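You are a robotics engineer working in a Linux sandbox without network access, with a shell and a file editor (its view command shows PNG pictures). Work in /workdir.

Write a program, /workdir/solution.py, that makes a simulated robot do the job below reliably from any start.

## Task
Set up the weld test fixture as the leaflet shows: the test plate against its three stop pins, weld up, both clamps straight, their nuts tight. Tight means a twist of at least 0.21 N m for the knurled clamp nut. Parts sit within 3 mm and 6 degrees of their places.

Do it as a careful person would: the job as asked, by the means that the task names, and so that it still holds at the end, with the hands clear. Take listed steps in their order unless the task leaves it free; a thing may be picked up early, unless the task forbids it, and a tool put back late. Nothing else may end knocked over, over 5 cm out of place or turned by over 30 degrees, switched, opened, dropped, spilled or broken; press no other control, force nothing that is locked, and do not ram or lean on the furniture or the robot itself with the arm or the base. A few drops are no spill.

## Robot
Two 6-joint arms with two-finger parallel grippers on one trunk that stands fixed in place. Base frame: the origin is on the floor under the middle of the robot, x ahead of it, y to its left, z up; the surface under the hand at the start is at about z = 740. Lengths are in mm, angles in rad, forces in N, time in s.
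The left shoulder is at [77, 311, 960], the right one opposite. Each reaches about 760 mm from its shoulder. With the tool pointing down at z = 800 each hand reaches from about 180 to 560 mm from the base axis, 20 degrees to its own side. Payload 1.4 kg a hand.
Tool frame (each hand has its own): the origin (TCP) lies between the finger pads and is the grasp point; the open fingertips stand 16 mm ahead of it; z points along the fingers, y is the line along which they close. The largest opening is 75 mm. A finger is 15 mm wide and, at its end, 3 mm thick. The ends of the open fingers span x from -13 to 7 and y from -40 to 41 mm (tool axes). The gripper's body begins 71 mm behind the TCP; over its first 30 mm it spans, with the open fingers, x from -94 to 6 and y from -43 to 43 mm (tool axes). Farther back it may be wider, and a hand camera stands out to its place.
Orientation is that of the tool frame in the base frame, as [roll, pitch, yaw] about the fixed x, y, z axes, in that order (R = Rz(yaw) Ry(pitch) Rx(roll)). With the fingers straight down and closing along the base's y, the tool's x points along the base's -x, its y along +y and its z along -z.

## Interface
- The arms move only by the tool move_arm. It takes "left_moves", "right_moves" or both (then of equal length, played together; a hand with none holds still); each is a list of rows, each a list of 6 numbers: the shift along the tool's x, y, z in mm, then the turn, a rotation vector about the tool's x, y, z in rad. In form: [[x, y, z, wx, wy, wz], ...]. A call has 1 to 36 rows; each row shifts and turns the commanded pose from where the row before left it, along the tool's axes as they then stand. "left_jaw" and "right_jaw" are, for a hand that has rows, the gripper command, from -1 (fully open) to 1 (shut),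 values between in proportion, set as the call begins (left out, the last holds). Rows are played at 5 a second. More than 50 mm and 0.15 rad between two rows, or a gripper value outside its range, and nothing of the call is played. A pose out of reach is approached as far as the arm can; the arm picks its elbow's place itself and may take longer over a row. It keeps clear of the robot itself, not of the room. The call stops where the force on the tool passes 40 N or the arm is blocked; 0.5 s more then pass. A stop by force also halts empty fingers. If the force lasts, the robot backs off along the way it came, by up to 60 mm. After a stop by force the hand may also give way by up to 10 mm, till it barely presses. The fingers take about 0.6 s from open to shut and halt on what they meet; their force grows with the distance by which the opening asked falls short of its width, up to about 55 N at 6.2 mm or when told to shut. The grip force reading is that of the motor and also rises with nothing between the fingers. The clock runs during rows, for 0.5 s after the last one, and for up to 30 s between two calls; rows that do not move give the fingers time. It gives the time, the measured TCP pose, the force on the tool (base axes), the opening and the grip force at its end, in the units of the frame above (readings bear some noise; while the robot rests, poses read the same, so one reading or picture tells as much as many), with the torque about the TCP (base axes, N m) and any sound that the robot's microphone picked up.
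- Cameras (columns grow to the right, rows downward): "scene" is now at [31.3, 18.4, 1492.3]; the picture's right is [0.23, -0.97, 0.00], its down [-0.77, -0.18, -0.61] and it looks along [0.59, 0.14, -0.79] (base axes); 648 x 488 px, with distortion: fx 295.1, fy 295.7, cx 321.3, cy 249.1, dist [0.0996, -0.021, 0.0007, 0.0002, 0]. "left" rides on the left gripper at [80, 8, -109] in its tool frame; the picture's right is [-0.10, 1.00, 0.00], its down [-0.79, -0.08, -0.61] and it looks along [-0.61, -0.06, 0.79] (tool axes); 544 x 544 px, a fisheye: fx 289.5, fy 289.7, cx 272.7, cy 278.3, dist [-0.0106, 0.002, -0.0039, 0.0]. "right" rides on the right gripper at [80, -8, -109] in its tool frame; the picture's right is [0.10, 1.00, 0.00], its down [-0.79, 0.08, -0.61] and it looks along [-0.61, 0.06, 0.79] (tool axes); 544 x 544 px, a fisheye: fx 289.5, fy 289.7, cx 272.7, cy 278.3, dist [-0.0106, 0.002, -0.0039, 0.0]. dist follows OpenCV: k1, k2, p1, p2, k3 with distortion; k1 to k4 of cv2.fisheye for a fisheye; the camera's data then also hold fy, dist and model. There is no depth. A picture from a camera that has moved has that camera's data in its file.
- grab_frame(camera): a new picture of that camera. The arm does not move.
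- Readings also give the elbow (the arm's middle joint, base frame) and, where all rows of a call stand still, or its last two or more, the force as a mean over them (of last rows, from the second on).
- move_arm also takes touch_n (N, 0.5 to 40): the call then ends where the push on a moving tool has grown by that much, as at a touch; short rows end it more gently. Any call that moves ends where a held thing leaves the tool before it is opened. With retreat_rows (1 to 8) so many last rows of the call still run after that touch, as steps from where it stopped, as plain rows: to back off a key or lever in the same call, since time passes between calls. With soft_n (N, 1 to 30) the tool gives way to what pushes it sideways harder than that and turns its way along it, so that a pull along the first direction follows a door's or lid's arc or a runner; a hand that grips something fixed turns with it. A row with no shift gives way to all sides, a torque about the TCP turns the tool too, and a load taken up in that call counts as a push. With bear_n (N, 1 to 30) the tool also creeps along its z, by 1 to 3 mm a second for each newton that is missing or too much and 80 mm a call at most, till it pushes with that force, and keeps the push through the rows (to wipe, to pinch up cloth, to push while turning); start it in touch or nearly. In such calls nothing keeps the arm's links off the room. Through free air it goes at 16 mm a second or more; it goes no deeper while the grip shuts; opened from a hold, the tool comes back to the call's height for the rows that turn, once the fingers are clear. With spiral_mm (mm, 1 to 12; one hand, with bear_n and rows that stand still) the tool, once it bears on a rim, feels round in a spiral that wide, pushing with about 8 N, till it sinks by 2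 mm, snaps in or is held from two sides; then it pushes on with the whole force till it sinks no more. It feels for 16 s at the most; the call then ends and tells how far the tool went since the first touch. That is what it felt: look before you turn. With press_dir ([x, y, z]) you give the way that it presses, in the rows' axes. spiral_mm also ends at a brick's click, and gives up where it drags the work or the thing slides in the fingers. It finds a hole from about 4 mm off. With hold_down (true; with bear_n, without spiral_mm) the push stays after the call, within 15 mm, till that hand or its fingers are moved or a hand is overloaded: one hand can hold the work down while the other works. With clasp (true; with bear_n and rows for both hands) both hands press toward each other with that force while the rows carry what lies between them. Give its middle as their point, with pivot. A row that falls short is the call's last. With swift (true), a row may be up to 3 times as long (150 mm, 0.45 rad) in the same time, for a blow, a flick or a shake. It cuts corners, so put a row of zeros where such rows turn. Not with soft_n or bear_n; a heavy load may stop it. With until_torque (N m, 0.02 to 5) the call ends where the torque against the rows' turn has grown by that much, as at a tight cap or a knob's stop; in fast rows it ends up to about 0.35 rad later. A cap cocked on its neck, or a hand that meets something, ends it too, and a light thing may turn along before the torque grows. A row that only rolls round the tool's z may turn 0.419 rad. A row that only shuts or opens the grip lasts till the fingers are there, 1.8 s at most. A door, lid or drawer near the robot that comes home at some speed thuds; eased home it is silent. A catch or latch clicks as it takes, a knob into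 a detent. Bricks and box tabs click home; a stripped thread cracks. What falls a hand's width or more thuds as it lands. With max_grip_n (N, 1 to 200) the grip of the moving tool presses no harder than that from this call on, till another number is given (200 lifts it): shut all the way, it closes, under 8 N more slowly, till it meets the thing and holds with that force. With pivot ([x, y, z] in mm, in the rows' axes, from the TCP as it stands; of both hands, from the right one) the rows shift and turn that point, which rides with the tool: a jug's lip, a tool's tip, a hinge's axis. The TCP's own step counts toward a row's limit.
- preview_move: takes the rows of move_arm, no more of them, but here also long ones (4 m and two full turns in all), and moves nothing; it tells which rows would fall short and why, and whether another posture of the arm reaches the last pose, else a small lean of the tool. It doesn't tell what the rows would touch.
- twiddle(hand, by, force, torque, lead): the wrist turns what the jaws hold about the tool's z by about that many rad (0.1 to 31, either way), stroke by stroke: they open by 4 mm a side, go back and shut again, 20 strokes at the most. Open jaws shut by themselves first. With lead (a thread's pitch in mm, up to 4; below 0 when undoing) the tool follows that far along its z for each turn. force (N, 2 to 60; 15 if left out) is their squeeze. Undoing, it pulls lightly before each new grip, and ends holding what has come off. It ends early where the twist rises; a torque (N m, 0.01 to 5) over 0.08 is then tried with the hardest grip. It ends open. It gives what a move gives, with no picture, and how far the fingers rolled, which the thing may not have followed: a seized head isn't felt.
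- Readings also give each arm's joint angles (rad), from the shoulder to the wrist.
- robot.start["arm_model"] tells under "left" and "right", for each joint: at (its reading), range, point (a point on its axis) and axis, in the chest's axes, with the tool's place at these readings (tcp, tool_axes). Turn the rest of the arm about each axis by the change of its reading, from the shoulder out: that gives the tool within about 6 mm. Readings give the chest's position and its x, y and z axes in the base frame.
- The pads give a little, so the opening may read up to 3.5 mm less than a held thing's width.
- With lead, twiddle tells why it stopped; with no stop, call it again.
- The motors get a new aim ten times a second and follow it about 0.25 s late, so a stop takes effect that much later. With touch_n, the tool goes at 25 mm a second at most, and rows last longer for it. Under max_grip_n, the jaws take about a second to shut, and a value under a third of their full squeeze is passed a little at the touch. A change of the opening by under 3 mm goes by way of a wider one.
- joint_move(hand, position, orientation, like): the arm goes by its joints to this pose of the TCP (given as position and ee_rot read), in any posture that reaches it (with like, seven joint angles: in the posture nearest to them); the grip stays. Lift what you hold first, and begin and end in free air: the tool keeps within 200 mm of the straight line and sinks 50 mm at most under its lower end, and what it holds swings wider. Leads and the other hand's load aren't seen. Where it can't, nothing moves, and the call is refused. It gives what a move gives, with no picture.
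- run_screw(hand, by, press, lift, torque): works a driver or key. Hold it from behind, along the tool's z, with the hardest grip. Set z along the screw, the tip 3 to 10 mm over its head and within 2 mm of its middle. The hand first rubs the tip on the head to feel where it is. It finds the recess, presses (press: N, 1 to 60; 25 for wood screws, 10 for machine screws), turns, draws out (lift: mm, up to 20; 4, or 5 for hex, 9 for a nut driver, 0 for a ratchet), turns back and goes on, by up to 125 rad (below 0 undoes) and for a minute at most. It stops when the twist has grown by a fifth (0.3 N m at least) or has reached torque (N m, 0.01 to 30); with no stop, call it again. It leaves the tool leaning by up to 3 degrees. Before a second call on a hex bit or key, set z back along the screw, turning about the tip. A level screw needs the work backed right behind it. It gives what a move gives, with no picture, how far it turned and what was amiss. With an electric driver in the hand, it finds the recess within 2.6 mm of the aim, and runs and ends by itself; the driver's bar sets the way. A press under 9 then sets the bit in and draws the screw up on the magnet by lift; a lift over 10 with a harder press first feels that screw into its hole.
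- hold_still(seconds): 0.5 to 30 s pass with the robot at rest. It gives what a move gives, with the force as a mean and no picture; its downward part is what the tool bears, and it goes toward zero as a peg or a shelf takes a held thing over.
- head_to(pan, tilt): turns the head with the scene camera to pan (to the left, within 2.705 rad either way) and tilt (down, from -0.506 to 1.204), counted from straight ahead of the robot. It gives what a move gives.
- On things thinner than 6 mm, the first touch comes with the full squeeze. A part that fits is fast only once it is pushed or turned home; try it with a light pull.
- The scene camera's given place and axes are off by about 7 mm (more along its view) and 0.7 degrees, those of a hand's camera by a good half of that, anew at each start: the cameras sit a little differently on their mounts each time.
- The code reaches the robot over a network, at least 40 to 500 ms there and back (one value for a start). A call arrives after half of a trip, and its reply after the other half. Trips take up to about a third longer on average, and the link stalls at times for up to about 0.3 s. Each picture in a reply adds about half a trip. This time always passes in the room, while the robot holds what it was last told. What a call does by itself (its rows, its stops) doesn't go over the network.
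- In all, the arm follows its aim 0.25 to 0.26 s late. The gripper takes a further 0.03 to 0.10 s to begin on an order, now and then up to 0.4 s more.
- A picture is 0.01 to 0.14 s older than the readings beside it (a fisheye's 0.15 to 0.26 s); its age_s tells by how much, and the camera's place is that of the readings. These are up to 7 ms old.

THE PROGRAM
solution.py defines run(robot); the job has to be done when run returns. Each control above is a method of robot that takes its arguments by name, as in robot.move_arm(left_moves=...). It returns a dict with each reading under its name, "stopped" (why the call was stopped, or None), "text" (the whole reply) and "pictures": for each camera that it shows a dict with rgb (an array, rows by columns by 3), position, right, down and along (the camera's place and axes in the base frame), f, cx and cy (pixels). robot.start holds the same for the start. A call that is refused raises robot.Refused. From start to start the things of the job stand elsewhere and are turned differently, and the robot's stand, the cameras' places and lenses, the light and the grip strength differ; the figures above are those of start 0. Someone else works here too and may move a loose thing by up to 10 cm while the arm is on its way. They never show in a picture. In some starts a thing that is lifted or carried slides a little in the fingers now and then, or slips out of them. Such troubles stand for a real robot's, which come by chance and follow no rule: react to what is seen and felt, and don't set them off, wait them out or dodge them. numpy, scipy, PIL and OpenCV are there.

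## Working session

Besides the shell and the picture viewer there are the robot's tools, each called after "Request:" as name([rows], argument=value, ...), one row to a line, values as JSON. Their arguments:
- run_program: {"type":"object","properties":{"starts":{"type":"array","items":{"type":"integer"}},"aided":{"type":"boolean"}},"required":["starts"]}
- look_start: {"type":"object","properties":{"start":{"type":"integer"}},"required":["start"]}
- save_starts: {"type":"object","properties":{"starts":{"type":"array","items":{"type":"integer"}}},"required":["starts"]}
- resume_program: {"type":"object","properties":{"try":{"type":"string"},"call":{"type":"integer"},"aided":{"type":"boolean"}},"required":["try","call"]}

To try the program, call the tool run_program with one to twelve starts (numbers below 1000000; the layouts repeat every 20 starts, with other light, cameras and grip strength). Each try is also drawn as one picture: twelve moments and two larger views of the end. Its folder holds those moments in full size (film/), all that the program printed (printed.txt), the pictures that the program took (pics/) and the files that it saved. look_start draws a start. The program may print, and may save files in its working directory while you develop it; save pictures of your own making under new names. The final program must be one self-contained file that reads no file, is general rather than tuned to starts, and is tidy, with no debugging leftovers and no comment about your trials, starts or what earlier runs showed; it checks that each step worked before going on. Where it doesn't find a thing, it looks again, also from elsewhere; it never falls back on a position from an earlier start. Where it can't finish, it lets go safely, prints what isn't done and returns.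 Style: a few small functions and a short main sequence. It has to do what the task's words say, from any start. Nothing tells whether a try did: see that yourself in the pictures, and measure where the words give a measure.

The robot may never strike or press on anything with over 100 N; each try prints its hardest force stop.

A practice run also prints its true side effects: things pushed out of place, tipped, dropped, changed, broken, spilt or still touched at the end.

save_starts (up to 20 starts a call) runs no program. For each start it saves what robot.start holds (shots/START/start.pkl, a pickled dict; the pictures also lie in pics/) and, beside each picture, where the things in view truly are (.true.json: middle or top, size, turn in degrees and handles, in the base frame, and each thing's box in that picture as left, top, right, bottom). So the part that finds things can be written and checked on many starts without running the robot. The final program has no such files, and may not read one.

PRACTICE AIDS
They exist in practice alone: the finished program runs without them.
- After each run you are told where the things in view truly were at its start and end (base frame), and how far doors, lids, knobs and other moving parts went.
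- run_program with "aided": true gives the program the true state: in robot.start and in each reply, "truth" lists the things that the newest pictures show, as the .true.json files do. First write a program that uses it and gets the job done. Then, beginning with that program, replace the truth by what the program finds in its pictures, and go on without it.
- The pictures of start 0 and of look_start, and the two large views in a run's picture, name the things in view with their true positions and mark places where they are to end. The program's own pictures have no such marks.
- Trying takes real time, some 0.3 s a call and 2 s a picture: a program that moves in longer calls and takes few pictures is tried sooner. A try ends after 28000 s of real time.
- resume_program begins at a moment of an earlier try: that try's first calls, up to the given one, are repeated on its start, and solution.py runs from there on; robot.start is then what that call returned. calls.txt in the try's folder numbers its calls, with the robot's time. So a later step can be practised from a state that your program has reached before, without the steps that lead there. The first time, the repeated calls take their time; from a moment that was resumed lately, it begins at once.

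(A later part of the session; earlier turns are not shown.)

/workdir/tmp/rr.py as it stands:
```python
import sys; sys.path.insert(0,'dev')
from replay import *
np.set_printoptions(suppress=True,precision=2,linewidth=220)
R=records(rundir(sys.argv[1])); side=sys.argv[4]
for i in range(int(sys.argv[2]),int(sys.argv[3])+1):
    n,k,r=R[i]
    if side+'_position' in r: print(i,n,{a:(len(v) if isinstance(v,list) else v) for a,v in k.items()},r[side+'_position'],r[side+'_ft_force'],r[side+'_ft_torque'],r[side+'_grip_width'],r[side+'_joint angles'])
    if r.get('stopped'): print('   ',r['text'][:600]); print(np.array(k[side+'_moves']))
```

View /workdir/tmp/a.png

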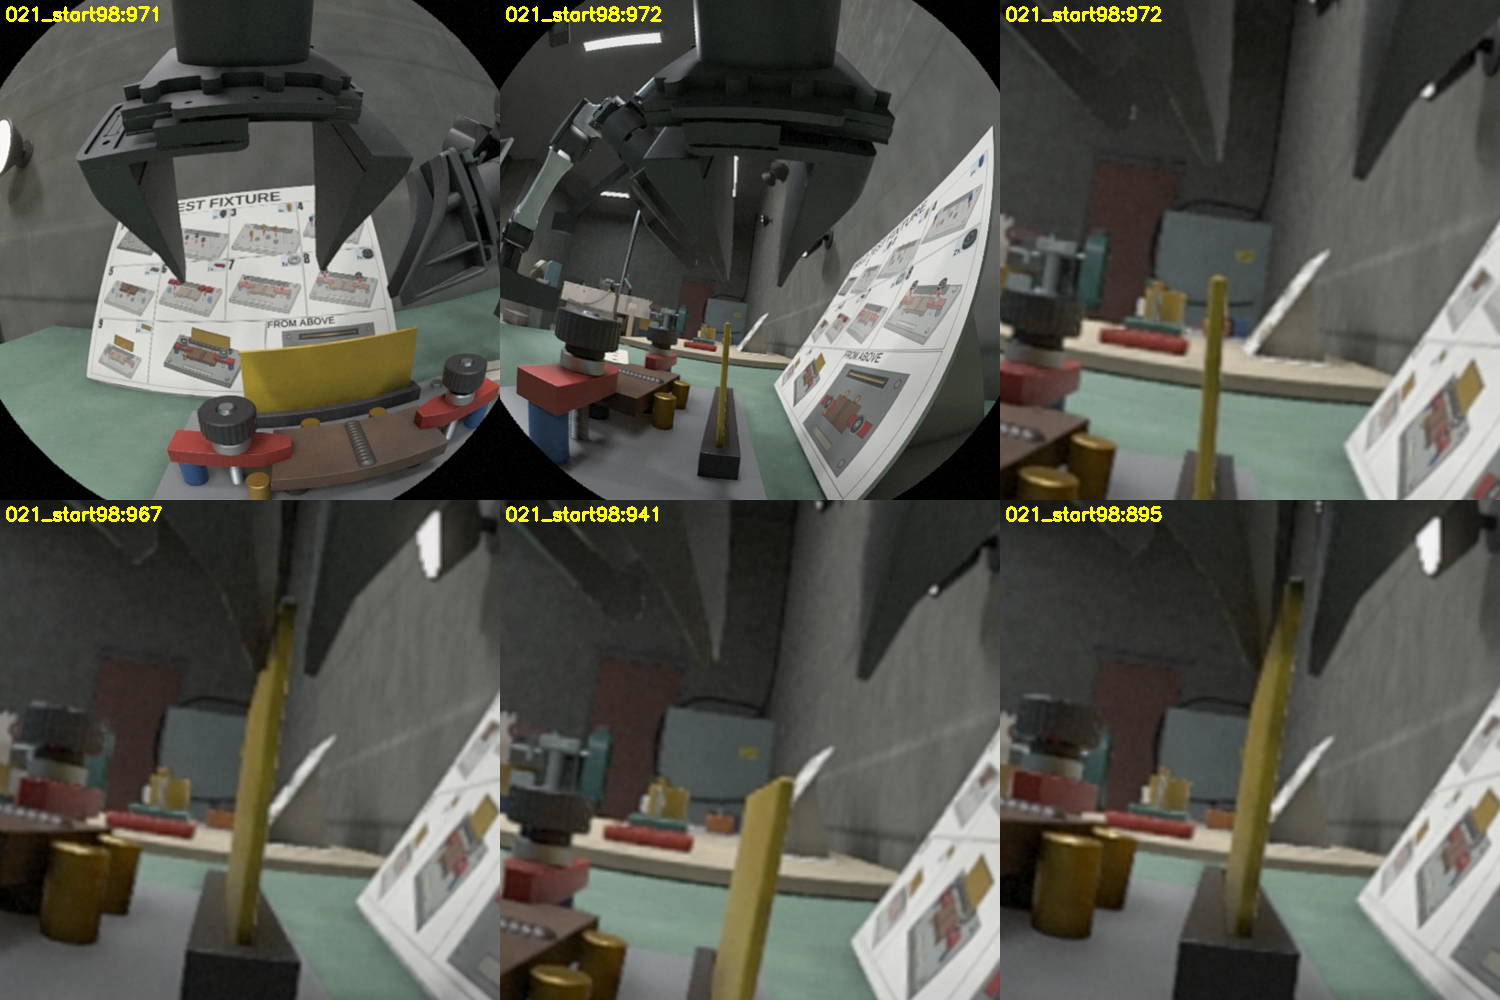

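```bash
cd /workdir && ./lg 021_start98 966 999 XXX; rm -f tmp/a.png && python3 dev/pics.py 021_start98:976 021_start98:981 021_start98:990;  export OMP_NUM_THREADS=1 OPENBLAS_NUM_THREADS=1; (python3 dev/harvest.py 021_start98 021_start87 021_start88 021_start90 021_start91 021_start92 > tmp/h1.txt 2>&1 &) ; (python3 dev/harvest.py 021_start93 021_start94 021_start95 021_start97 021_start99 > tmp/h2.txt 2>&1 &)
```

```text
966   look left 0.73/81 [-0. -0. -0. -0.  0. -0.]
967   look right 0.72/54 [ 0.2  0.2  0.4 -0.  -0.   0. ]
967   refit shield 0.72/47 [-0.2  1.3 -2.4  0.2  0.7  0. ] [652.1   5.2 759.6]
967   refit shield 0.69/44 [ 1.4  1.5 -2.3  0.3  1.6  0.2] [653.6   5.3 759.7]
967   refit shield 0.74/48 [-0.2  1.3 -2.4  0.2 -1.5  0. ] [652.    5.1 759.6]
967   refit shield 0.64/42 [ 2.4  1.4 -2.   0.3  2.8  0.1] [654.6   5.3 760. ]
967   refit shield 0.71/46 [-0.7  1.3 -2.4  0.2 -3.8 -0.1] [651.6   5.1 759.6]
967   refit shield 0.49/37 [ 0.2  2.4 -1.9  1.5  2.7 -0. ] [652.5   6.3 773.1]
967   refit shield 0.45/50 [-0.5  1.2  0.2 -0.  -0.8  0. ] [651.8   5.  775.2]
967   refit shield 0.51/37 [ 0.   0.   0.7 -2.9  2.7 -0.1] [652.3   6.9 769. ]
967   refit shield 0.53/38 [-0.3  0.2  0.6 -2.8 -1.5 -0.1] [651.9   7.  768.9]
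967   refit shield 0.71/58 [ 0.   3.5 -6.9  3.8  2.9  0. ] [652.3   4.3 761.4]
967   refit shield 0.53/38 [-0.8  1.8 -4.7  1.3 -0.9  0. ] [651.5   2.6 763.6]
967   ends [-73.7   0.2  -2.6  76.3   0.3  -2.2] [-0.2  1.3 -2.4  0.2  0.8  0. ]
971   look left 0.75/83 [-0. -0. -0. -0.  0. -0.]
972   look right 0.61/62 [ 0.4 -0.8 -0.3 -0.   0.  -0.1]
972   refit shield 0.76/56 [-0.1  1.2 -3.2 -0.1 -1.7 -0.5] [652.1   5.  758.8]
972   refit shield 0.69/67 [ 0.9  1.3 -0.7 -0.6 -1.1 -0.4] [653.1   5.1 761.3]
972   refit shield 0.75/58 [-1.6  1.4 -2.6  0.4 -3.9  0.7] [650.6   5.2 759.4]
972   refit shield 0.69/73 [ 1.2  2.  -0.5 -0.2  1.1 -0.3] [653.4   5.8 761.5]
972   refit shield 0.64/44 [-2.2  1.4 -3.7  0.5 -3.8  1.3] [650.1   5.2 758.3]
972   refit shield 0.52/55 [ 0.1  1.9 -0.  -0.3 -0.7 -0.6] [652.3   5.8 775. ]
972   refit shield 0.56/71 [-2.3  1.8  1.6  0.7 -3.1  0.8] [649.9   5.6 776.6]
972   refit shield 0.53/41 [ 1.6 -0.2 -0.8 -3.5  0.5 -1.9] [653.8   6.7 767.5]
972   refit shield 0.59/55 [-1.8  1.3 -5.8 -2.1 -3.9  0.5] [650.4   8.1 762.5]
972   refit shield 0.57/44 [ 1.5  4.4 -0.6  4.6  0.3 -1.8] [653.7   5.2 767.7]
972   refit shield 0.50/49 [-1.9  2.8  0.5  3.3 -3.9  0.7] [650.3   3.6 768.8]
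972   ends [-73.8   0.7  -3.   76.2  -0.5  -3.3] [-0.1  1.2 -3.2 -0.1 -1.7 -0.5]
972   RESULT shield [-0.1  1.2 -3.2 -0.1 -1.7 -0.5]
972 CHECKPOINT shield
973   travel right [ 560.  -229.3  865.4] top 880 merit 1.1
976   look right 0.71/44 [ 0.3  0.9 -0.4  0.  -0.1  0. ]
976   refit stand 0.77/64 [-3.1 -1.3  0.  -0.   0.  -0.7] [ 617.5 -230.6  762.5]
976   refit stand 0.79/66 [-19.4   4.9   0.    0.    0.  -21.9] [ 618.8 -232.8  761.5]
976   STAND [-19.4   4.9   0.    0.    0.  -21.9]
976   push stand right 26.8 mm cost 1.3 [-10   1  -5] h-5 t45
977   travel right [ 546.  -284.8  780.8] top 866 merit 4.0
978   watch [np.int64(102), np.int64(104), np.int64(73)] 31
978   travel left [ 550.2 -139.8  854. ] top 912 merit 2.7
981   look right 0.71/40 [-0.4  1.1  0.4  0.  -0.   0.1]
983   short -1.3
983   pushed [27.  -7.6 -0.4 -0.1  0.3 -0.1] [-4.3 -0.2  1.5]
985   travel right [ 558.2 -232.8  865.4] top 865 merit 10.0
985   travel left [260. 460. 990.] top 990 merit 3.7
990   look right 0.73/50 [ 0.9  0.4 -0.6 -0.  -0.1 -0. ]
990   refit stand 0.97/80 [11.6 -0.4 -0.  -0.   0.   5.7] [ 633.9 -234.6  761.5]
990   refit stand 0.97/80 [ 8.   0.7 -0.  -0.   0.   0.3] [ 633.9 -234.6  761.5]
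990   refit stand 0.97/80 [ 4.2  1.5 -0.  -0.   0.  -5.2] [ 633.9 -234.6  761.5]
990   refit stand 0.97/80 [  0.4   1.8  -0.   -0.    0.  -10.7] [ 633.9 -234.6  761.5]
990   STAND [ -4.3   3.1  -0.   -0.    0.  -10.7]
990   travel right [ 260. -460.  990.] top 990 merit 10.0
```

View /workdir/tmp/a.png

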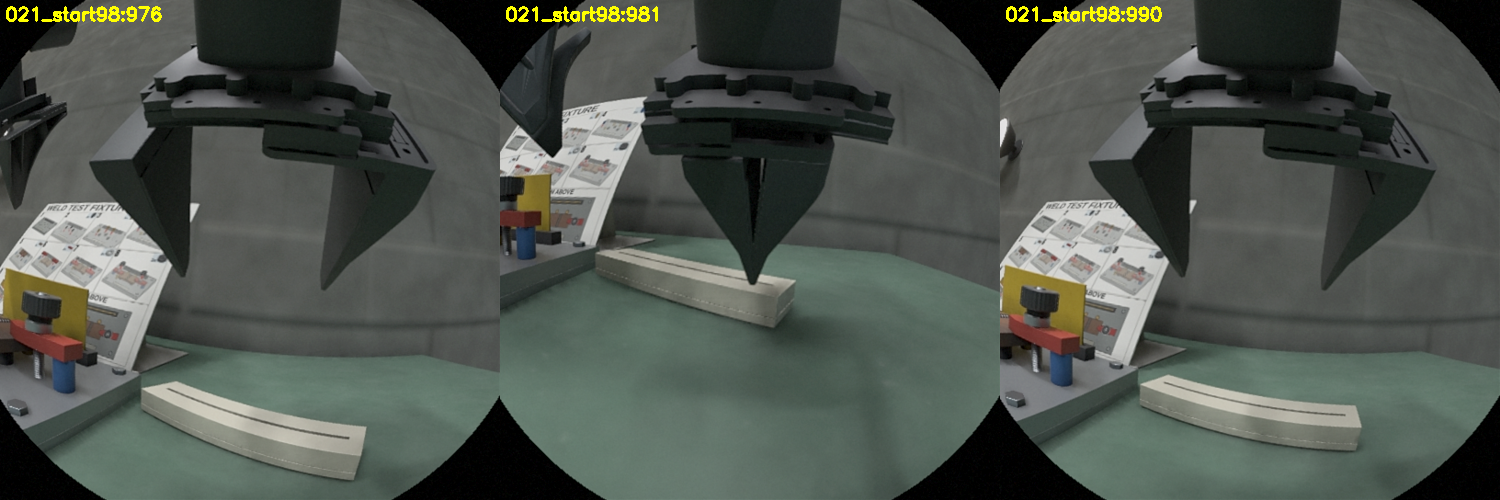

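```bash
cd /workdir && grep -E "TROUBLE|STOPPED|FOUND|dislodge|  after|STAND" runs/021_start*/log.txt | sed 's/runs.021_start//; s/.log.txt//' | cut -c1-190
```

```text
82:714   after plate [ 0.7 -0.4 -0.  -0.   0.  -1.3]
82:716   after clamp [ 1.1 -0.2 -0.   0.   0.  -2.6]
82:816   after plate [-0.  -0.8  0.  -0.   0.  -1.7]
82:818   after clamp [0.9 0.3 0.  0.  0.  0.3]
82:875 TROUBLE the shield is not where it was ['do_step', 'set_shield', 'set_jaws', 'play']
82:918 TROUBLE the shield is not to be found ['do_step', 'recover', 'find_again']
82:959 TROUBLE the shield is not to be found ['do_step', 'recover', 'find_again']
82:1000 TROUBLE the shield is not to be found ['do_step', 'recover', 'find_again']
82:1041 TROUBLE the shield is not to be found ['do_step', 'recover', 'find_again']
87:276   dislodge square inf rough 3.0 left [660 226 746] h50 t39 63.27825067666811
87:665   after plate [ 1.2 -0.9 -0.  -0.   0.  -1.4]
87:667   after clamp [ 1.1  0.  -0.  -0.   0.  -1.9]
87:762   after plate [ 1.  -0.7 -0.  -0.   0.  -1.7]
87:764   after clamp [-0.4 -0.1 -0.   0.   0.  -1. ]
87:864   STAND [ -3.9  -1.1   0.   -0.    0.  -11.1]
88:282   dislodge square inf rough 2.1 left [576 317 746] h-73 t36 62.10517233239409
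88:432 STOPPED stopped in row 24 (left hand): the held thing left the tool; the commanded pose is now the measured one
88:432 TROUBLE the clamp is not where it was ['do_step', 'set_clamp', 'mate', 'hover', 'travel', 'follow', 'move', 'play']
88:448   FOUND [518.6 118.3 761.9] [ -0.5   0.7 100. ]
88:494 TROUBLE the clamp is not where it was ['do_step', 'set_clamp', 'bring', 'grip']
88:515   FOUND [ 455.5 -182.9  740.4] [  0.1   0.6 100. ]
88:718   after plate [ 1.2  0.  -0.  -0.   0.  -1.4]
88:720   after clamp [-0.3 -0.8 -0.  -0.   0.  -0.4]
88:817   after plate [ 1.3 -0.6 -0.  -0.   0.  -2.1]
88:819   after clamp [ 0.6 -0.3 -0.   0.   0.   0.9]
88:904   STAND [-19.6   6.6  -0.   -0.   -0.   29.2]
88:911 STOPPED stopped in row 18 (right hand): the force on the tool passed its limit at 40 N (the readings are from after the stop); the commanded pose is now the measured one
88:912 STOPPED stopped in row 2 (right hand): the force on the tool passed its limit at 46 N (the readings are from after the stop); the commanded pose is now the measured one
88:913 STOPPED stopped in row 2 (right hand): the force on the tool passed its limit at 56 N (the readings are from after the stop); the commanded pose is now the measured one
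88:914 STOPPED stopped in row 2 (right hand): the force on the tool passed its limit at 46 N (the readings are from after the stop); the commanded pose is now the measured one
88:915 STOPPED stopped in row 2 (right hand): the force on the tool passed its limit at 56 N (the readings are from after the stop); the commanded pose is now the measured one
88:922   STAND [-17.4   7.9  -0.   -0.   -0.   29.5]
88:940   STAND [ 2.6 22.6  0.  -0.  -0.  11.4]
90:299   dislodge square inf rough 2.2 left [640 237 746] h-65 t54 62.10517231019321
90:569 TROUBLE the washer is not where it was ['do_step', 'set_round', 'bring', 'grip']
90:603   FOUND [ 576.6 -318.7  739. ] [-37.8 -13.   91.7]
90:639 TROUBLE the washer has shifted in the fingers ['do_step', 'set_round', 'mate', 'steady', 'measure']
90:658   FOUND [398.9   1.2 739.8] [-5.1 -1.3 99.9]
90:675 TROUBLE the washer has shifted in the fingers ['do_step', 'set_round', 'mate', 'hover', 'measure']
90:694   FOUND [400.6   3.1 739.9] [-5.7 -0.8 99.8]
90:737 TROUBLE the washer is not where it was ['do_step', 'set_round', 'bring', 'grip']
90:756 TROUBLE the washer is not where it was ['do_step', 'set_round', 'bring', 'grip']
90:778   FOUND [ 356.9 -265.9  738.9] [-3.8 -0.8 99.9]
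90:908   after plate [ 1.  -0.9 -0.   0.   0.  -2.3]
90:910   after clamp [ 1.2 -0.1 -0.  -0.   0.  -1.5]
90:923 STOPPED stopped in row 7 (right hand): the held thing left the tool; the commanded pose is now the measured one
90:923 TROUBLE the nut is not where it was ['do_step', 'set_round', 'mate', 'hover', 'travel', 'follow', 'move', 'play']
90:937   FOUND [ 575.  -433.3  740.3] [-2.7 -2.1 99.9]
90:1033   after plate [ 1.7 -0.   0.  -0.  -0.  -2.4]
90:1035   after clamp [ 0.6  0.5 -0.  -0.   0.   1.1]
90:1089 TROUBLE the shield has missed its slot ['do_step', 'set_shield']
90:1145   STAND [-13.4   3.5  -0.    0.   -0.   32.9]
90:1164   STAND [ 7.1 20.4  0.   0.  -0.  14. ]
91:280   dislodge square inf rough 1.9 left [596 252 746] h64 t39 62.10517232519095
91:680   after plate [ 0.9  0.4 -0.  -0.   0.  -0.8]
91:682   after clamp [ 1.1 -0.2  0.   0.   0.  -0.4]
91:778   after plate [ 0.3  0.3  0.  -0.   0.  -1.3]
91:780   after clamp [0.7 0.1 0.  0.  0.  3.4]
91:861   STAND [-5.6  0.2  0.   0.   0.  12.8]
92:281   dislodge square 4514.9 rough 1.8 left [661 325 746] h-53 t51 62.10517231696235
92:726   after plate [ 1.5 -0.8 -0.  -0.   0.  -1. ]
92:728   after clamp [ 0.5  0.2 -0.  -0.   0.   0.4]
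92:739 STOPPED stopped in row 5 (right hand): the held thing left the tool; the commanded pose is now the measured one
92:739 TROUBLE the nut is not where it was ['do_step', 'set_round', 'bring', 'lift', 'move', 'play']
92:755   FOUND [ 500.5 -320.2  740.1] [-3.6  2.1 99.9]
92:856   after plate [ 1.3 -1.3  0.   0.   0.  -1.9]
92:858   after clamp [ 0.1 -0.4  0.   0.   0.   3. ]
92:978   STAND [-1.   3.6 -0.  -0.  -0.  17.4]
93:384   dislodge square 4794.9 rough 3.0 right [ 620 -183  745] h83 t39 36.04881170121189
93:674   after plate [ 1.2  0.2 -0.  -0.   0.  -1.2]
93:676   after clamp [ 1.1 -0.2 -0.  -0.   0.  -0.1]
93:780   after plate [ 1.  -0.7 -0.  -0.   0.  -2. ]
93:782   after clamp [0.4 0.7 0.  0.  0.  1.5]
93:985 TROUBLE the shield does not stand plumb in its slot ['do_step', 'seat_shield']
93:1040 TROUBLE the shield is not to be found ['do_step', 'recover', 'find_again']
93:1091 TROUBLE the shield is not to be found ['do_step', 'recover', 'find_again']
93:1142 TROUBLE the shield is not to be found ['do_step', 'recover', 'find_again']
93:1193 TROUBLE the shield is not to be found ['do_step', 'recover', 'find_again']
94:334 TROUBLE the plate is not where it was ['do_step', 'set_plate', 'bring', 'grip']
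94:351 TROUBLE the plate is not where it was ['do_step', 'set_plate', 'bring', 'grip']
94:367 TROUBLE the plate is not where it was ['do_step', 'set_plate', 'bring', 'grip']
94:377   dislodge square 40.3 rough 1.4 left [656 222 744] h-57 t51 59.29402211192962
94:771   after plate [ 1.8  0.1 -0.  -0.   0.  -0.6]
94:773   after clamp [ 1.1 -0.4 -0.  -0.   0.   6.7]
94:870   after plate [ 1.2  0.  -0.  -0.   0.  -1.4]
94:872   after clamp [0.8 0.5 0.  0.  0.  1.3]
94:979   STAND [-5.2 13.4  0.   0.   0.  24.9]
94:991   STAND [26.1 13.6  0.   0.  -0.   9. ]
95:284   dislodge square inf rough 2.7 left [644 225 746] h-71 t51 63.27825067941171
95:721 STOPPED stopped in row 17 (left hand): the held thing left the tool; the commanded pose is now the measured one
95:730   after plate [ 1.1 -0.2 -0.   0.   0.  -0.9]
95:732   after clamp [ 0.9 -0.8 -0.  -0.   0.  -0.8]
95:827   after plate [ 0.7 -0.8  0.  -0.   0.  -1.3]
95:829   after clamp [ 0.8 -0.   0.   0.   0.   2.3]
95:897   STAND [-18.8   1.6   0.    0.    0.  149.9]
95:913   STAND [  1.8  -5.   -0.    0.    0.  165.9]
97:419 TROUBLE the clamp is not where it was ['do_step', 'set_clamp', 'bring', 'grip']
97:440   FOUND [420.2 -93.1 740.3] [ -0.2  -0.5 100. ]
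97:873 TROUBLE the washer does not go in ['do_step', 'set_round', 'mate']
97:893   FOUND [403.1   5.8 739.9] [ -1.7  -0.8 100. ]
97:1021   after plate [ 0.7 -0.  -0.   0.   0.  -1.7]
97:1023   after clamp [ 1.2 -0.  -0.  -0.   0.  -1.9]
97:1121   after plate [ 0.3  0.8 -0.  -0.   0.  -1.6]
97:1123   after clamp [ 0.9  0.   0.  -0.   0.   0.5]
97:1243   STAND [ -7.2  -6.6  -0.    0.    0.  -17.7]
98:292 TROUBLE the plate is not where it was ['do_step', 'set_plate', 'bring', 'grip']
98:320   FOUND [602.3 243.  739.3] [  1.2   0.9 100. ]
98:708 STOPPED stopped in row 18 (left hand): the held thing left the tool; the commanded pose is now the measured one
98:717   after plate [ 0.9 -0.5 -0.  -0.   0.  -2.1]
98:719   after clamp [ 1.1  0.  -0.  -0.   0.  -0.4]
98:841   after plate [ 0.5 -0.9  0.  -0.   0.  -2.7]
98:843   after clamp [ 0.6  0.5 -0.   0.   0.   0.8]
98:976   STAND [-19.4   4.9   0.    0.    0.  -21.9]
98:990   STAND [ -4.3   3.1  -0.   -0.    0.  -10.7]
99:292   dislodge square inf rough 5.0 left [710 275 746] h-50 t48 73.8012702120601
99:426 STOPPED stopped in row 7 (right hand): the held thing left the tool; the commanded pose is now the measured one
99:426 TROUBLE the clamp is not where it was ['do_step', 'set_clamp', 'bring', 'travel', 'follow', 'move', 'play']
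99:444   FOUND [ 543.6 -156.2  739.4] [  0.3  -0.3 100. ]
99:712   after plate [ 0.8 -0.8 -0.  -0.   0.  -2. ]
99:714   after clamp [ 1.1 -0.1 -0.  -0.   0.   0.5]
99:826   after plate [ 0.2 -0.9  0.  -0.   0.  -2.5]
99:828   after clamp [ 0.7 -0.   0.  -0.   0.   0.7]
99:897   STAND [-12.3   5.8  -0.   -0.   -0.   30.1]
99:913   STAND [10.1 16.   0.  -0.  -0.  11.5]
```

```bash
cd /workdir && ./lg 021_start88 819 836; ./lg 021_start88 900 940 "XXX| look"; rm -f tmp/a.png && python3 dev/pics.py 021_start88:904 021_start88:909 021_start88:922 021_start88:930 021_start88:940; python3 tmp/rr.py 021_start88 909 916 right
```

```text
819   refit clamp 0.86/86 [-0.7 -0.2  0.  -0.   0.   0.7] [552.3 -70.9 788. ]
819   after clamp [ 0.6 -0.3 -0.   0.   0.   0.9]
819   RESULT nut [ 0.3  0.1 -0.5  0.  -0.  -0. ]
819 STEP shield [70.6  0.   0. ]
819   shield plan 10.2 turn 29 [ 617 -195  806] h-50 t63
824   refit stand 0.72/77 [-1.1  0.4 -1.7 -0.  -0.  -0.5] [ 644.7 -243.6  760.3]
824   refit shield 0.82/45 [ 1.1 -1.1  0.   0.7 -1.7  0.5] [ 645.8 -244.8  746.3]
827   refit stand 0.86/82 [ 0.1  0.3  0.4  0.  -0.  -0.1] [ 644.8 -243.3  760.7]
827   refit shield 0.92/56 [ 0.2  0.1  0.   0.1 -0.4 -0. ] [ 646.1 -244.4  746.7]
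830   at grasp [ 0.1  0.3 -2.1  0.5  0.   0.1] [-5.1 -2.4  1.9]
831   closed [ 4.   1.9 -1.3  0.9 -1.1  0.2] [ 3.6  2.4 -0.3] 2.4
834   DRAG [-30.   0.   0.] [-28.6   1.2] [ 5.   2.4 -0.1]
835   lean [  0.   0.  13.   0. -10.  -0.]
900   refit shield 0.73/53 [ 0.8  0.7 -2.2 -0.1 -0.5 -0.1] [623.    8.3 759.8]
900   refit shield 0.73/53 [ 0.9  0.7 -2.2 -0.1  1.8 -0.1] [623.1   8.3 759.8]
900   refit shield 0.75/54 [ 0.8  0.7 -2.2 -0.1 -2.7 -0.1] [623.    8.2 759.8]
900   refit shield 0.73/53 [ 0.9  0.7 -2.2 -0.1  4.3 -0.1] [623.1   8.2 759.8]
900   refit shield 0.61/45 [ 1.1  0.3 -2.8 -0.3 -4.4 -0.7] [623.3   7.8 759.2]
900   refit shield 0.55/62 [ 0.5  0.6 -0.5 -0.1  2.4 -0. ] [622.7   8.1 774.5]
900   refit shield 0.54/62 [ 0.4  0.6 -0.5 -0.1 -2.1 -0. ] [622.6   8.1 774.5]
900   refit shield 0.74/76 [ 0.2 -2.2 -6.8 -4.8  2.7  0. ] [622.3   8.3 761.5]
900   refit shield 0.78/57 [ 0.7 -2.3 -8.2 -5.  -2.7 -0.1] [622.9   8.2 760.1]
900   refit shield 0.68/59 [ 0.6  2.8 -7.6  3.9  2.3 -0. ] [622.8   7.3 760.7]
900   refit shield 0.71/53 [ 0.7  3.4 -8.4  4.5 -2.6 -0.1] [622.9   8.  759.9]
900   ends [-74.3  -0.6  -1.8  75.7  -0.8  -2.1] [ 0.7  0.7 -1.9 -0.1 -0.4 -0.1]
900   RESULT shield [ 0.7  0.7 -1.9 -0.1 -0.4 -0.1]
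900 CHECKPOINT shield
901   travel right [ 571.  -236.   865.4] top 920 merit 10.0
904   refit stand 0.96/81 [-6.5 -0.8 -0.  -0.  -0.  -0.1] [ 625.2 -236.8  760.7]
904   refit stand 0.37/30 [-14.3   8.3   0.    0.    0.   34.8] [ 630.5 -235.1  760.7]
904   STAND [-19.6   6.6  -0.   -0.   -0.   29.2]
904   push stand right 41.4 mm cost 2.2 [-9 -3 -5] h18 t45
905   travel right [ 541.2 -204.1  780. ] top 866 merit 4.0
906   watch [np.int64(106), np.int64(108), np.int64(138)] 17
906   travel left [525.4 -91.9 880.2] top 883 merit 10.0
911 STOPPED stopped in row 18 (right hand): the force on the tool passed its limit at 40 N (the readings are from after the stop); the commanded pose is now the measured 
911   short 48.2
912 STOPPED stopped in row 2 (right hand): the force on the tool passed its limit at 46 N (the readings are from after the stop); the commanded pose is now the measured o
912   short 48.4
913 STOPPED stopped in row 2 (right hand): the force on the tool passed its limit at 56 N (the readings are from after the stop); the commanded pose is now the measured o
913   short 47.5
914 STOPPED stopped in row 2 (right hand): the force on the tool passed its limit at 46 N (the readings are from after the stop); the commanded pose is now the measured o
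914   short 48.1
915 STOPPED stopped in row 2 (right hand): the force on the tool passed its limit at 56 N (the readings are from after the stop); the commanded pose is now the measured o
915   pushed [-4.5 -2.7 -4.5 -4.9 10.1 -1.4] [ 1.3 -1.7  6.3]
917   travel right [ 564.6 -236.8  865.4] top 865 merit 10.0
917   travel left [260. 460. 990.] top 990 merit 4.0
922   refit stand 0.88/73 [-1.9 -1.6 -0.   0.  -0.   7.6] [ 627.4 -235.4  760.7]
922   refit stand 0.84/69 [-5.4 -5.  -0.   0.  -0.  15. ] [ 628.3 -236.4  760.7]
922   refit stand 0.81/67 [-11.6  -5.2  -0.    0.   -0.   22.3] [ 626.9 -234.7  760.7]
922   refit stand 0.50/43 [-22.1   0.5   0.   -0.   -0.   29.4] [ 621.4 -227.8  760.7]
922   STAND [-17.4   7.9  -0.   -0.   -0.   29.5]
922   push stand right 42.0 mm cost 2.2 [-9 -4 -5] h18 t45
923   travel right [ 543.3 -203.1  780. ] top 863 merit 4.0
924   watch [np.int64(106), np.int64(108), np.int64(138)] 17
924   travel left [527.7 -90.5 880.2] top 990 merit 10.0
930   short 1.7
931   short 0.7
932   short 0.7
933   short -0.3
933   pushed [36.7 21.  -1.2 -0.   0.5  0.4] [-4.4 -1.8  1.7]
935   travel right [ 566.8 -235.4  865.4] top 865 merit 10.0
935   travel left [260. 460. 990.] top 990 merit 4.0
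940   refit stand 0.92/75 [ 15.8  11.6   0.    0.   -0.  -10.7] [ 647.4 -220.8  760.7]
940   refit stand 0.88/72 [12.2  6.9  0.   0.  -0.  -3.4] [ 648.3 -223.1  760.7]
940   refit stand 0.89/73 [ 6.3  7.7  0.   0.  -0.   4. ] [ 647.2 -220.3  760.7]
940   refit stand 0.89/72 [ 2.4  3.6  0.   0.  -0.  11.4] [ 648.3 -223.2  760.7]
940   STAND [ 2.6 22.6  0.  -0.  -0.  11.4]
940   travel right [ 260. -460.  990.] top 990 merit 10.0
910 move_arm {'right_moves': 5} [552.6, -206.7, 761.5] [-4.4, -0.9, 3.0] [0.02, -0.07, 0.04] 0.0 [0.161, 0.745, 0.0, 1.939, -0.333, 1.457, -0.127]
911 move_arm {'right_moves': 35} [555.0, -207.7, 760.9] [-5.6, -1.5, 7.2] [-0.05, 0.07, 0.0] 0.0 [0.175, 0.766, 0.0, 1.827, -0.152, 1.504, -0.129]
    time: 2105.4
left_position: [543.2, -103.0, 879.0]
left_ee_rot: [3.126, 0.904, 2.101]
left_ft_force: [0.2, 0.3, -0.7]
left_ft_torque: [0.02, 0.0, 0.02]
left_grip_width: 74.9
left_grasp_force: 0.1
left_joint angles: [0.634, 0.916, 0.0, 1.119, 0.239, 1.272, -0.258]
left_elbow: [244.9, 164.1, 1121.0]
right_position: [555.0, -207.7, 760.9]
right_ee_rot: [-3.098, 0.702, -2.798]
right_ft_force: [-5.6, -1.5, 7.2]
right_ft_torque: [-0.05, 0.07, 0.0]
right_grip_width: 0.0
right_grasp_force: 0.0
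right_joint angles: [0.175, 0.766, 0.0, 1.827, -0.152, 1.504, -0.129]
right_elbow: [259.9, -264.9, 1150.0]
ri
[[-1.07  0.23  0.88  0.   -0.    0.  ]
 [-1.07  0.23  0.89  0.   -0.    0.  ]
 [-1.07  0.23  0.89  0.   -0.    0.  ]
 [-0.91  0.25  0.9  -0.   -0.    0.  ]
 [-0.91  0.25  0.9  -0.   -0.    0.  ]
 [-0.91  0.25  0.9  -0.   -0.    0.  ]
 [-0.91  0.25  0.9  -0.   -0.    0.  ]
 [-0.91  0.25  0.9  -0.   -0.    0.  ]
 [-0.91  0.25  0.9  -0.   -0.    0.  ]
 [-0.91  0.25  0.9  -0.   -0.    0.  ]
 [-0.91  0.25  0.9  -0.   -0.    0.  ]
 [-0.91  0.25  0.9  -0.   -0.    0.  ]
 [-0.91  0.25  0.9  -0.   -0.    0.  ]
 [-0.91  0.25  0.9  -0.   -0.    0.  ]
 [-0.91  0.25  0.9  -0.   -0.    0.  ]
 [-0.91  0.25  0.9  -0.   -0.    0.  ]
 [-0.91  0.25  0.9  -0.   -0.    0.  ]
 [-0.91  0.25  0.9  -0.   -0.    0.  ]
 [-0.91  0.25  0.9  -0.   -0.    0.  ]
 [-0.91  0.25  0.9  -0.   -0.    0.  ]
 [-0.91  0.25  0.9  -0.   -0.    0.  ]
 [-0.91  0.25  0.9  -0.   -0.    0.  ]
 [-0.91  0.25  0.9  -0.   -0.    0.  ]
 [-0.91  0.25  0.9  -0.   -0.    0.  ]
 [-0.91  0.25  0.91 -0.   -0.    0.  ]
 [-0.91  0.25  0.91 -0.   -0.    0.  ]
 [-0.91  0.25  0.91 -0.   -0.    0.  ]
 [-0.91  0.25  0.91 -0.   -0.    0.  ]
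 [-0.91  0.25  0.91 -0.   -0.    0.  ]
 [-0.91  0.25  0.91 -0.   -0.    0.  ]
 [-0.91  0.25  0.91 -0.   -0.    0.  ]
 [-0.91  0.25  0.91 -0.   -0.    0.  ]
 [-0.91  0.25  0.91 -0.   -0.    0.  ]
 [-0.91  0.25  0.91 -0.   -0.    0.  ]
 [-0.91  0.25  0.91 -0.   -0.    0.  ]]
912 move_arm {'right_moves': 2} [556.0, -207.4, 760.5] [0.9, -0.2, 6.2] [-0.03, 0.13, -0.03] 0.0 [0.178, 0.78, 0.0, 1.773, -0.072, 1.517, -0.126]
    time: 2106.5
left_position: [543.3, -102.9, 879.0]
left_ee_rot: [3.126, 0.904, 2.103]
left_ft_force: [-0.4, -1.0, 1.0]
left_ft_torque: [-0.02, 0.04, 0.01]
left_grip_width: 74.9
left_grasp_force: 0.1
left_joint angles: [0.634, 0.916, 0.0, 1.119, 0.239, 1.272, -0.258]
left_elbow: [244.9, 164.1, 1121.0]
right_position: [556.0, -207.4, 760.5]
right_ee_rot: [-3.098, 0.66, -2.804]
right_ft_force: [0.9, -0.2, 6.2]
right_ft_torque: [-0.03, 0.13, -0.03]
right_grip_width: 0.0
right_grasp_force: 0.0
right_joint angles: [0.178, 0.78, 0.0, 1.773, -0.072, 1.517, -0.126]
right_elbow: [262.0, -264.2, 1147.9]

[[-19.87   4.73  12.71  -0.01  -0.05   0.  ]
 [-19.2    4.64  13.73  -0.01  -0.05   0.  ]]
913 move_arm {'right_moves': 2} [557.2, -206.3, 758.3] [-3.3, -1.6, 14.9] [-0.04, 0.16, 0.02] 0.0 [0.182, 0.806, 0.0, 1.707, 0.016, 1.525, -0.122]
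    time: 2107.7
left_position: [543.3, -102.9, 879.0]
left_ee_rot: [3.126, 0.904, 2.103]
left_ft_force: [-1.0, 2.0, -0.6]
left_ft_torque: [-0.03, -0.02, 0.03]
left_grip_width: 74.9
left_grasp_force: 0.2
left_joint angles: [0.634, 0.916, 0.0, 1.119, 0.239, 1.272, -0.258]
left_elbow: [244.9, 164.1, 1121.0]
right_position: [557.2, -206.3, 758.3]
right_ee_rot: [-3.101, 0.614, -2.812]
right_ft_force: [-3.3, -1.6, 14.9]
right_ft_torque: [-0.04, 0.16, 0.02]
right_grip_width: 0.0
right_grasp_force: 0.1
right_joint angles: [0.182, 0.806, 0.0, 1.707, 0.016, 1.525, -0.122]
right_elbow: [267.1, -262.1, 1143.
[[-20.52   4.95  11.61  -0.01  -0.07   0.  ]
 [-19.64   4.82  13.1   -0.01  -0.07   0.  ]]
914 move_arm {'right_moves': 2} [556.8, -207.1, 760.5] [-0.5, -0.4, 6.2] [0.0, 0.15, 0.02] 0.0 [0.182, 0.796, 0.0, 1.719, 0.005, 1.531, -0.122]
    time: 2108.8
left_position: [543.5, -102.5, 878.9]
left_ee_rot: [3.126, 0.904, 2.103]
left_ft_force: [-1.8, 0.2, -1.1]
left_ft_torque: [-0.02, -0.04, -0.01]
left_grip_width: 74.9
left_grasp_force: 0.1
left_joint angles: [0.634, 0.916, 0.0, 1.119, 0.239, 1.272, -0.258]
left_elbow: [244.9, 164.1, 1121.0]
right_position: [556.8, -207.1, 760.5]
right_ee_rot: [-3.095, 0.621, -2.808]
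right_ft_force: [-0.5, -0.4, 6.2]
right_ft_torque: [0.0, 0.15, 0.02]
right_grip_width: 0.0
right_grasp_force: 0.1
right_joint angles: [0.182, 0.796, 0.0, 1.719, 0.005, 1.531, -0.122]
right_elbow: [265.0, -262.0, 1145.1]
[[-21.46   4.8    9.58  -0.01  -0.09  -0.  ]
 [-20.47   4.62  11.62  -0.01  -0.09  -0.  ]]
915 move_arm {'right_moves': 2} [556.6, -207.3, 760.5] [1.3, -1.7, 6.3] [-0.07, 0.14, 0.0] 0.0 [0.183, 0.799, 0.0, 1.705, 0.028, 1.536, -0.124]
    time: 2110.0
left_position: [543.4, -102.5, 879.0]
left_ee_rot: [3.126, 0.904, 2.103]
left_ft_force: [-0.8, 1.2, -0.4]
left_ft_torque: [-0.02, -0.01, 0.01]
left_grip_width: 74.9
left_grasp_force: 0.0
left_joint angles: [0.634, 0.916, 0.0, 1.119, 0.239, 1.272, -0.258]
left_elbow: [244.9, 164.1, 1121.0]
right_position: [556.6, -207.3, 760.5]
right_ee_rot: [-3.091, 0.607, -2.808]
right_ft_force: [1.3, -1.7, 6.3]
right_ft_torque: [-0.07, 0.14, 0.0]
right_grip_width: 0.0
right_grasp_force: 0.0
right_joint angles: [0.183, 0.799, 0.0, 1.705, 0.028, 1.536, -0.124]
right_elbow: [266.2, -261.8, 1144.0]

[[-21.45   5.24  11.04  -0.02  -0.09   0.  ]
 [-20.35   5.06  13.02  -0.02  -0.09   0.  ]]
916 move_arm {'right_moves': 16} [549.0, -214.3, 798.5] [3.4, 1.3, -1.6] [-0.01, -0.02, -0.02] 0.0 [0.145, 0.625, 0.0, 1.97, -0.262, 1.45, -0.129]
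```

View /workdir/tmp/a.png

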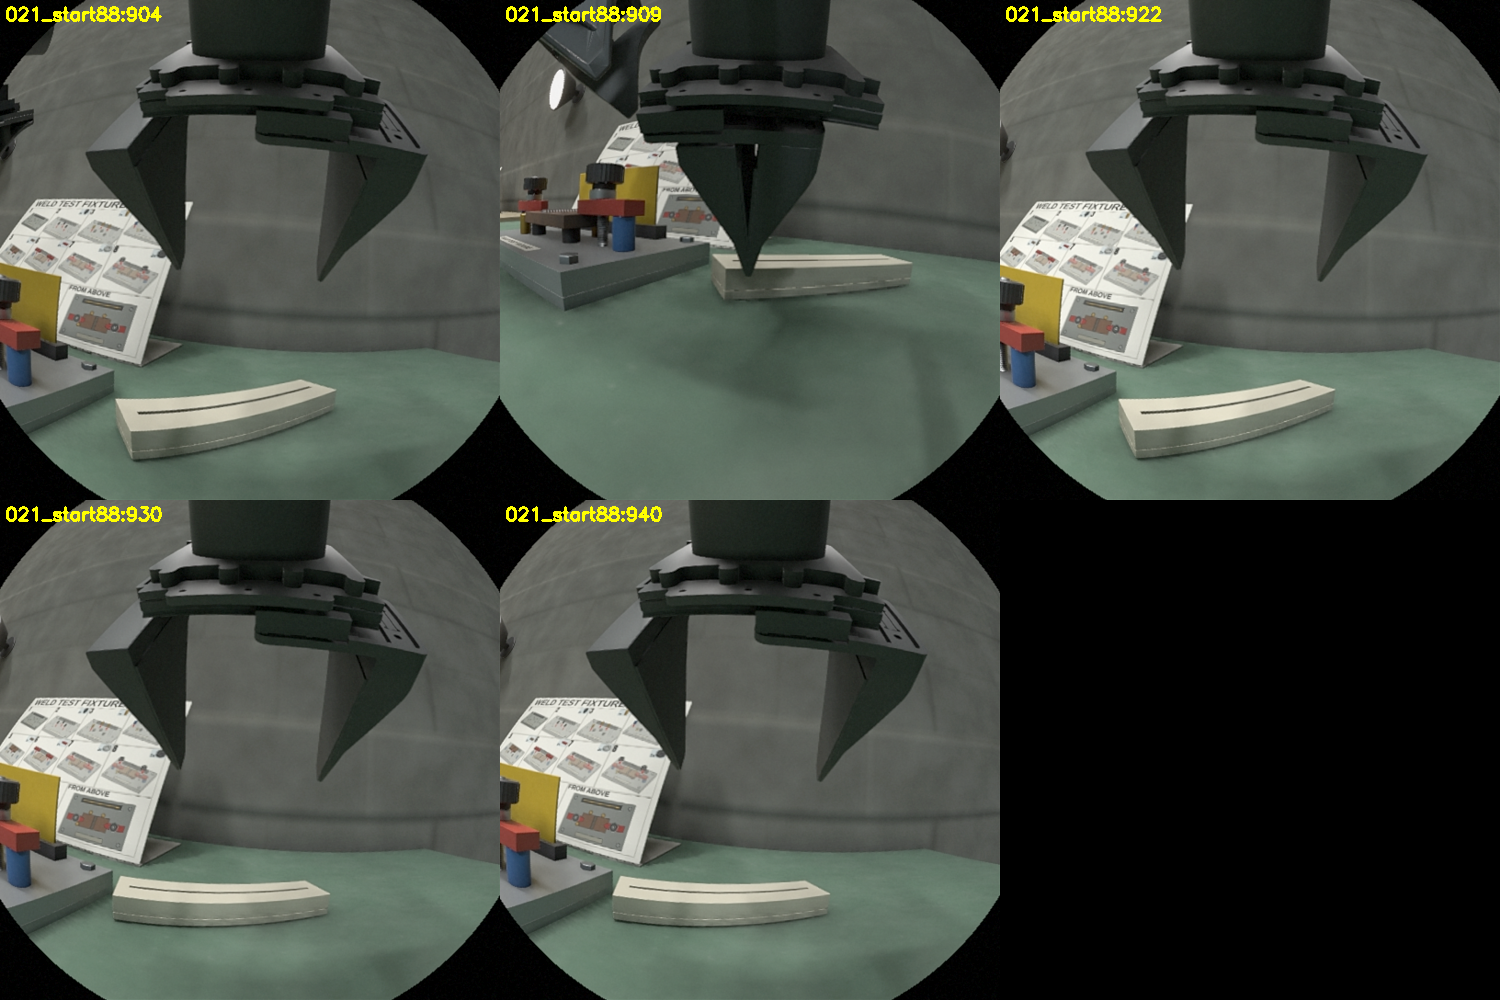

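```bash
cd /workdir && ./lg 021_start94 690 773 "travel|watch| look|CHECKP|refit nut|rub|measure|refit plate"; ./lg 021_start94 322 380; rm -f tmp/a.png;  export OMP_NUM_THREADS=1 OPENBLAS_NUM_THREADS=1; python3 dev/pics.py 021_start94:330 021_start94:334 021_start94:345
```

```text
690   hover [-0.6 -1.2 11.9 -0.2  0.6  0. ] [-2.3 -2.  -0.9]
697   gaps [-0.5 -1.3  0.4] [ 1.2 -0.4 -0.   0.   0.  -0.9]
699   refit clamp 0.83/88 [-0.6 -0.1  0.  -0.   0.   0.1] [573.1  80.2 788. ]
699   refit clamp 0.85/90 [ 0.3  0.3 -0.  -0.   0.  -0.1] [572.9  80.3 788. ]
699   clamp [ 0.3  0.3 -0.  -0.   0.  -0.1]
699   strokes left 41.0 [ 35. -77.]
710   stroke 0 h 8.8 [-1.3 -0.3 -0.6  0.5  0.4  0.8] 0.07 31.1
712   stroke 1 h 8.3 [-1.3 -0.8 -0.1 -0.   0.1  0.4] 0.05 31.4
714   stroke 2 h 7.9 [-1.   0.4 -2.3  0.5  0.4  0.9] 0.09 31.1
718   stroke 3 h 7.5 [-1.3 -0.1 -2.3  0.6  0.3  0.6] 0.0 31.1
720   stroke 4 h 7.1 [-1.3 -0.2 -2.3  0.4  0.4  0.5] 0.06 31.4
722   stroke 5 h 6.6 [-1.2 -0.1 -2.8 -0.1  0.1  0.6] 0.05 31.4
726   stroke 6 h 6.0 [-1.2  0.5 -3.5  0.4  0.4  1. ] 0.05 30.7
728   stroke 7 h 5.5 [-1.1 -0.1 -3.7  0.3  0.2  0.9] 0.07 31.1
730   stroke 8 h 5.1 [-1.3 -0.2 -3.8  0.1  0.2  0.7] 0.07 31.4
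734   stroke 9 h 4.5 [-1.6  0.4 -4.1  0.   0.3  1. ] 0.08 31.1
736   stroke 10 h 4.1 [-1.3 -0.3 -4.7  0.1  0.   1.1] 0.03 30.7
738   stroke 11 h 3.6 [-1.2  0.2 -5.6 -0.2  0.1  0.5] 0.09 31.4
742   stroke 12 h 3.2 [-1.4  0.3 -6.3  0.2  0.1  1. ] 0.05 31.1
744   stroke 13 h 2.8 [-1.   0.6 -8.1  0.4  0.4  1. ] 0.03 30.7
746   stroke 14 h 2.3 [-1.   0.  -7.2 -0.1  0.1  0.7] 0.12 31.4
750   stroke 15 h 1.8 [-0.7 -0.  -8.4 -0.1  0.2  1. ] 0.07 31.4
752   stroke 16 h 1.4 [-1.1 -0.2 -8.2 -0.   0.3  0.9] 0.07 30.7
754   stroke 17 h 0.9 [-1.5 -0.2 -9.1 -0.   0.   1.3] 0.07 31.1
758   stroke 18 h 0.4 [-0.7  1.4 -9.8 -0.5  0.   1. ] 0.06 31.1
760   stroke 19 h 0.2 [  0.2   0.8 -10.   -0.5  -0.1   0.9] 0.09 30.7
762   stroke 20 h 0.0 [ 0.5  0.4 -9.4 -0.8  0.1  2.9] 0.52 30.3
771   after plate [ 1.8  0.1 -0.  -0.   0.  -0.6]
773   refit clamp 0.79/78 [ 0.8 -0.8  0.  -0.   0.   6.9] [573.7  79.5 788. ]
773   after clamp [ 1.1 -0.4 -0.  -0.   0.   6.7]
773   RESULT nut [ 0.2 -0.2 -0.6  0.  -0.   0. ]
773 STEP nut [  0. -78.  46.]
773   plan nut right take 0.1 on 0.0 direct 0.1 from [ 461 -360  751] h-12 t33 to [574 -76 827] h19 t33 True
322   rub 4 [0. 0.] [-0.1 -0.8  0.9 -0.2  0.  -0. ] [-1.8  1.5  5.1]
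327   refit post 0.88/75 [ 0.5 -0.5  0.2  0.  -0.  -0. ] [572.7 107.5 762.2]
327   RESULT post [ 0.5 -0.5  0.2  0.  -0.  -0. ]
327 STEP plate [ 0.  0. 14.]
327   plan plate left take 3.2 on 1.6 direct 4.7 from [651 224 744] h-62 t51 to [569  -4 782] h-84 t51 True
331   refit plate 0.83/104 [13.1  0.8  1.1  0.   0.  -0.4] [664.4 225.2 741.1]
334   refit plate 0.40/40 [ 4.9 -6.8 -1.1  0.   0.  -0.4] [669.3 218.4 739.9]
334 TROUBLE the plate is not where it was ['do_step', 'set_plate', 'bring', 'grip']
344   find washer [('0.23', array([ 588., -354.]))]
344   MOVED washer [-0.1  0.2  0.   0.   0.  -0.1]
348   refit plate 0.73/109 [-8.6 -3.4 -3.8  0.  -0.  -0.2] [655.8 221.8 737.2]
348   plan plate left take 6.3 on 2.7 direct 9.0 from [651 231 742] h-63 t51 to [568   6 783] h-82 t52 True
351   refit plate 0.19/24 [-9.9  6.5 -0.5 -0.   0.   1.8] [645.9 228.3 736.7]
351 TROUBLE the plate is not where it was ['do_step', 'set_plate', 'bring', 'grip']
361   refit plate 0.73/105 [-3.5  1.9  1.7 -0.   0.   0.1] [652.3 223.7 738.9]
361   plan plate left take 3.0 on 2.7 direct 5.7 from [648 233 743] h-63 t51 to [568   6 783] h-82 t52 True
364   refit plate 0.86/106 [ 8.4  0.7  1.2  0.   0.  -0.1] [660.7 224.4 740. ]
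367   refit plate 0.27/29 [-2.2 -1.2 -0.9  0.   0.   0.5] [658.5 223.2 739.1]
367 TROUBLE the plate is not where it was ['do_step', 'set_plate', 'bring', 'grip']
377   refit plate 0.75/107 [-4.6 -2.3 -2.8  0.  -0.  -0.1] [656.1 222.1 737.2]
377   dislodge square 40.3 rough 1.4 left [656 222 744] h-57 t51 59.29402211192962
```

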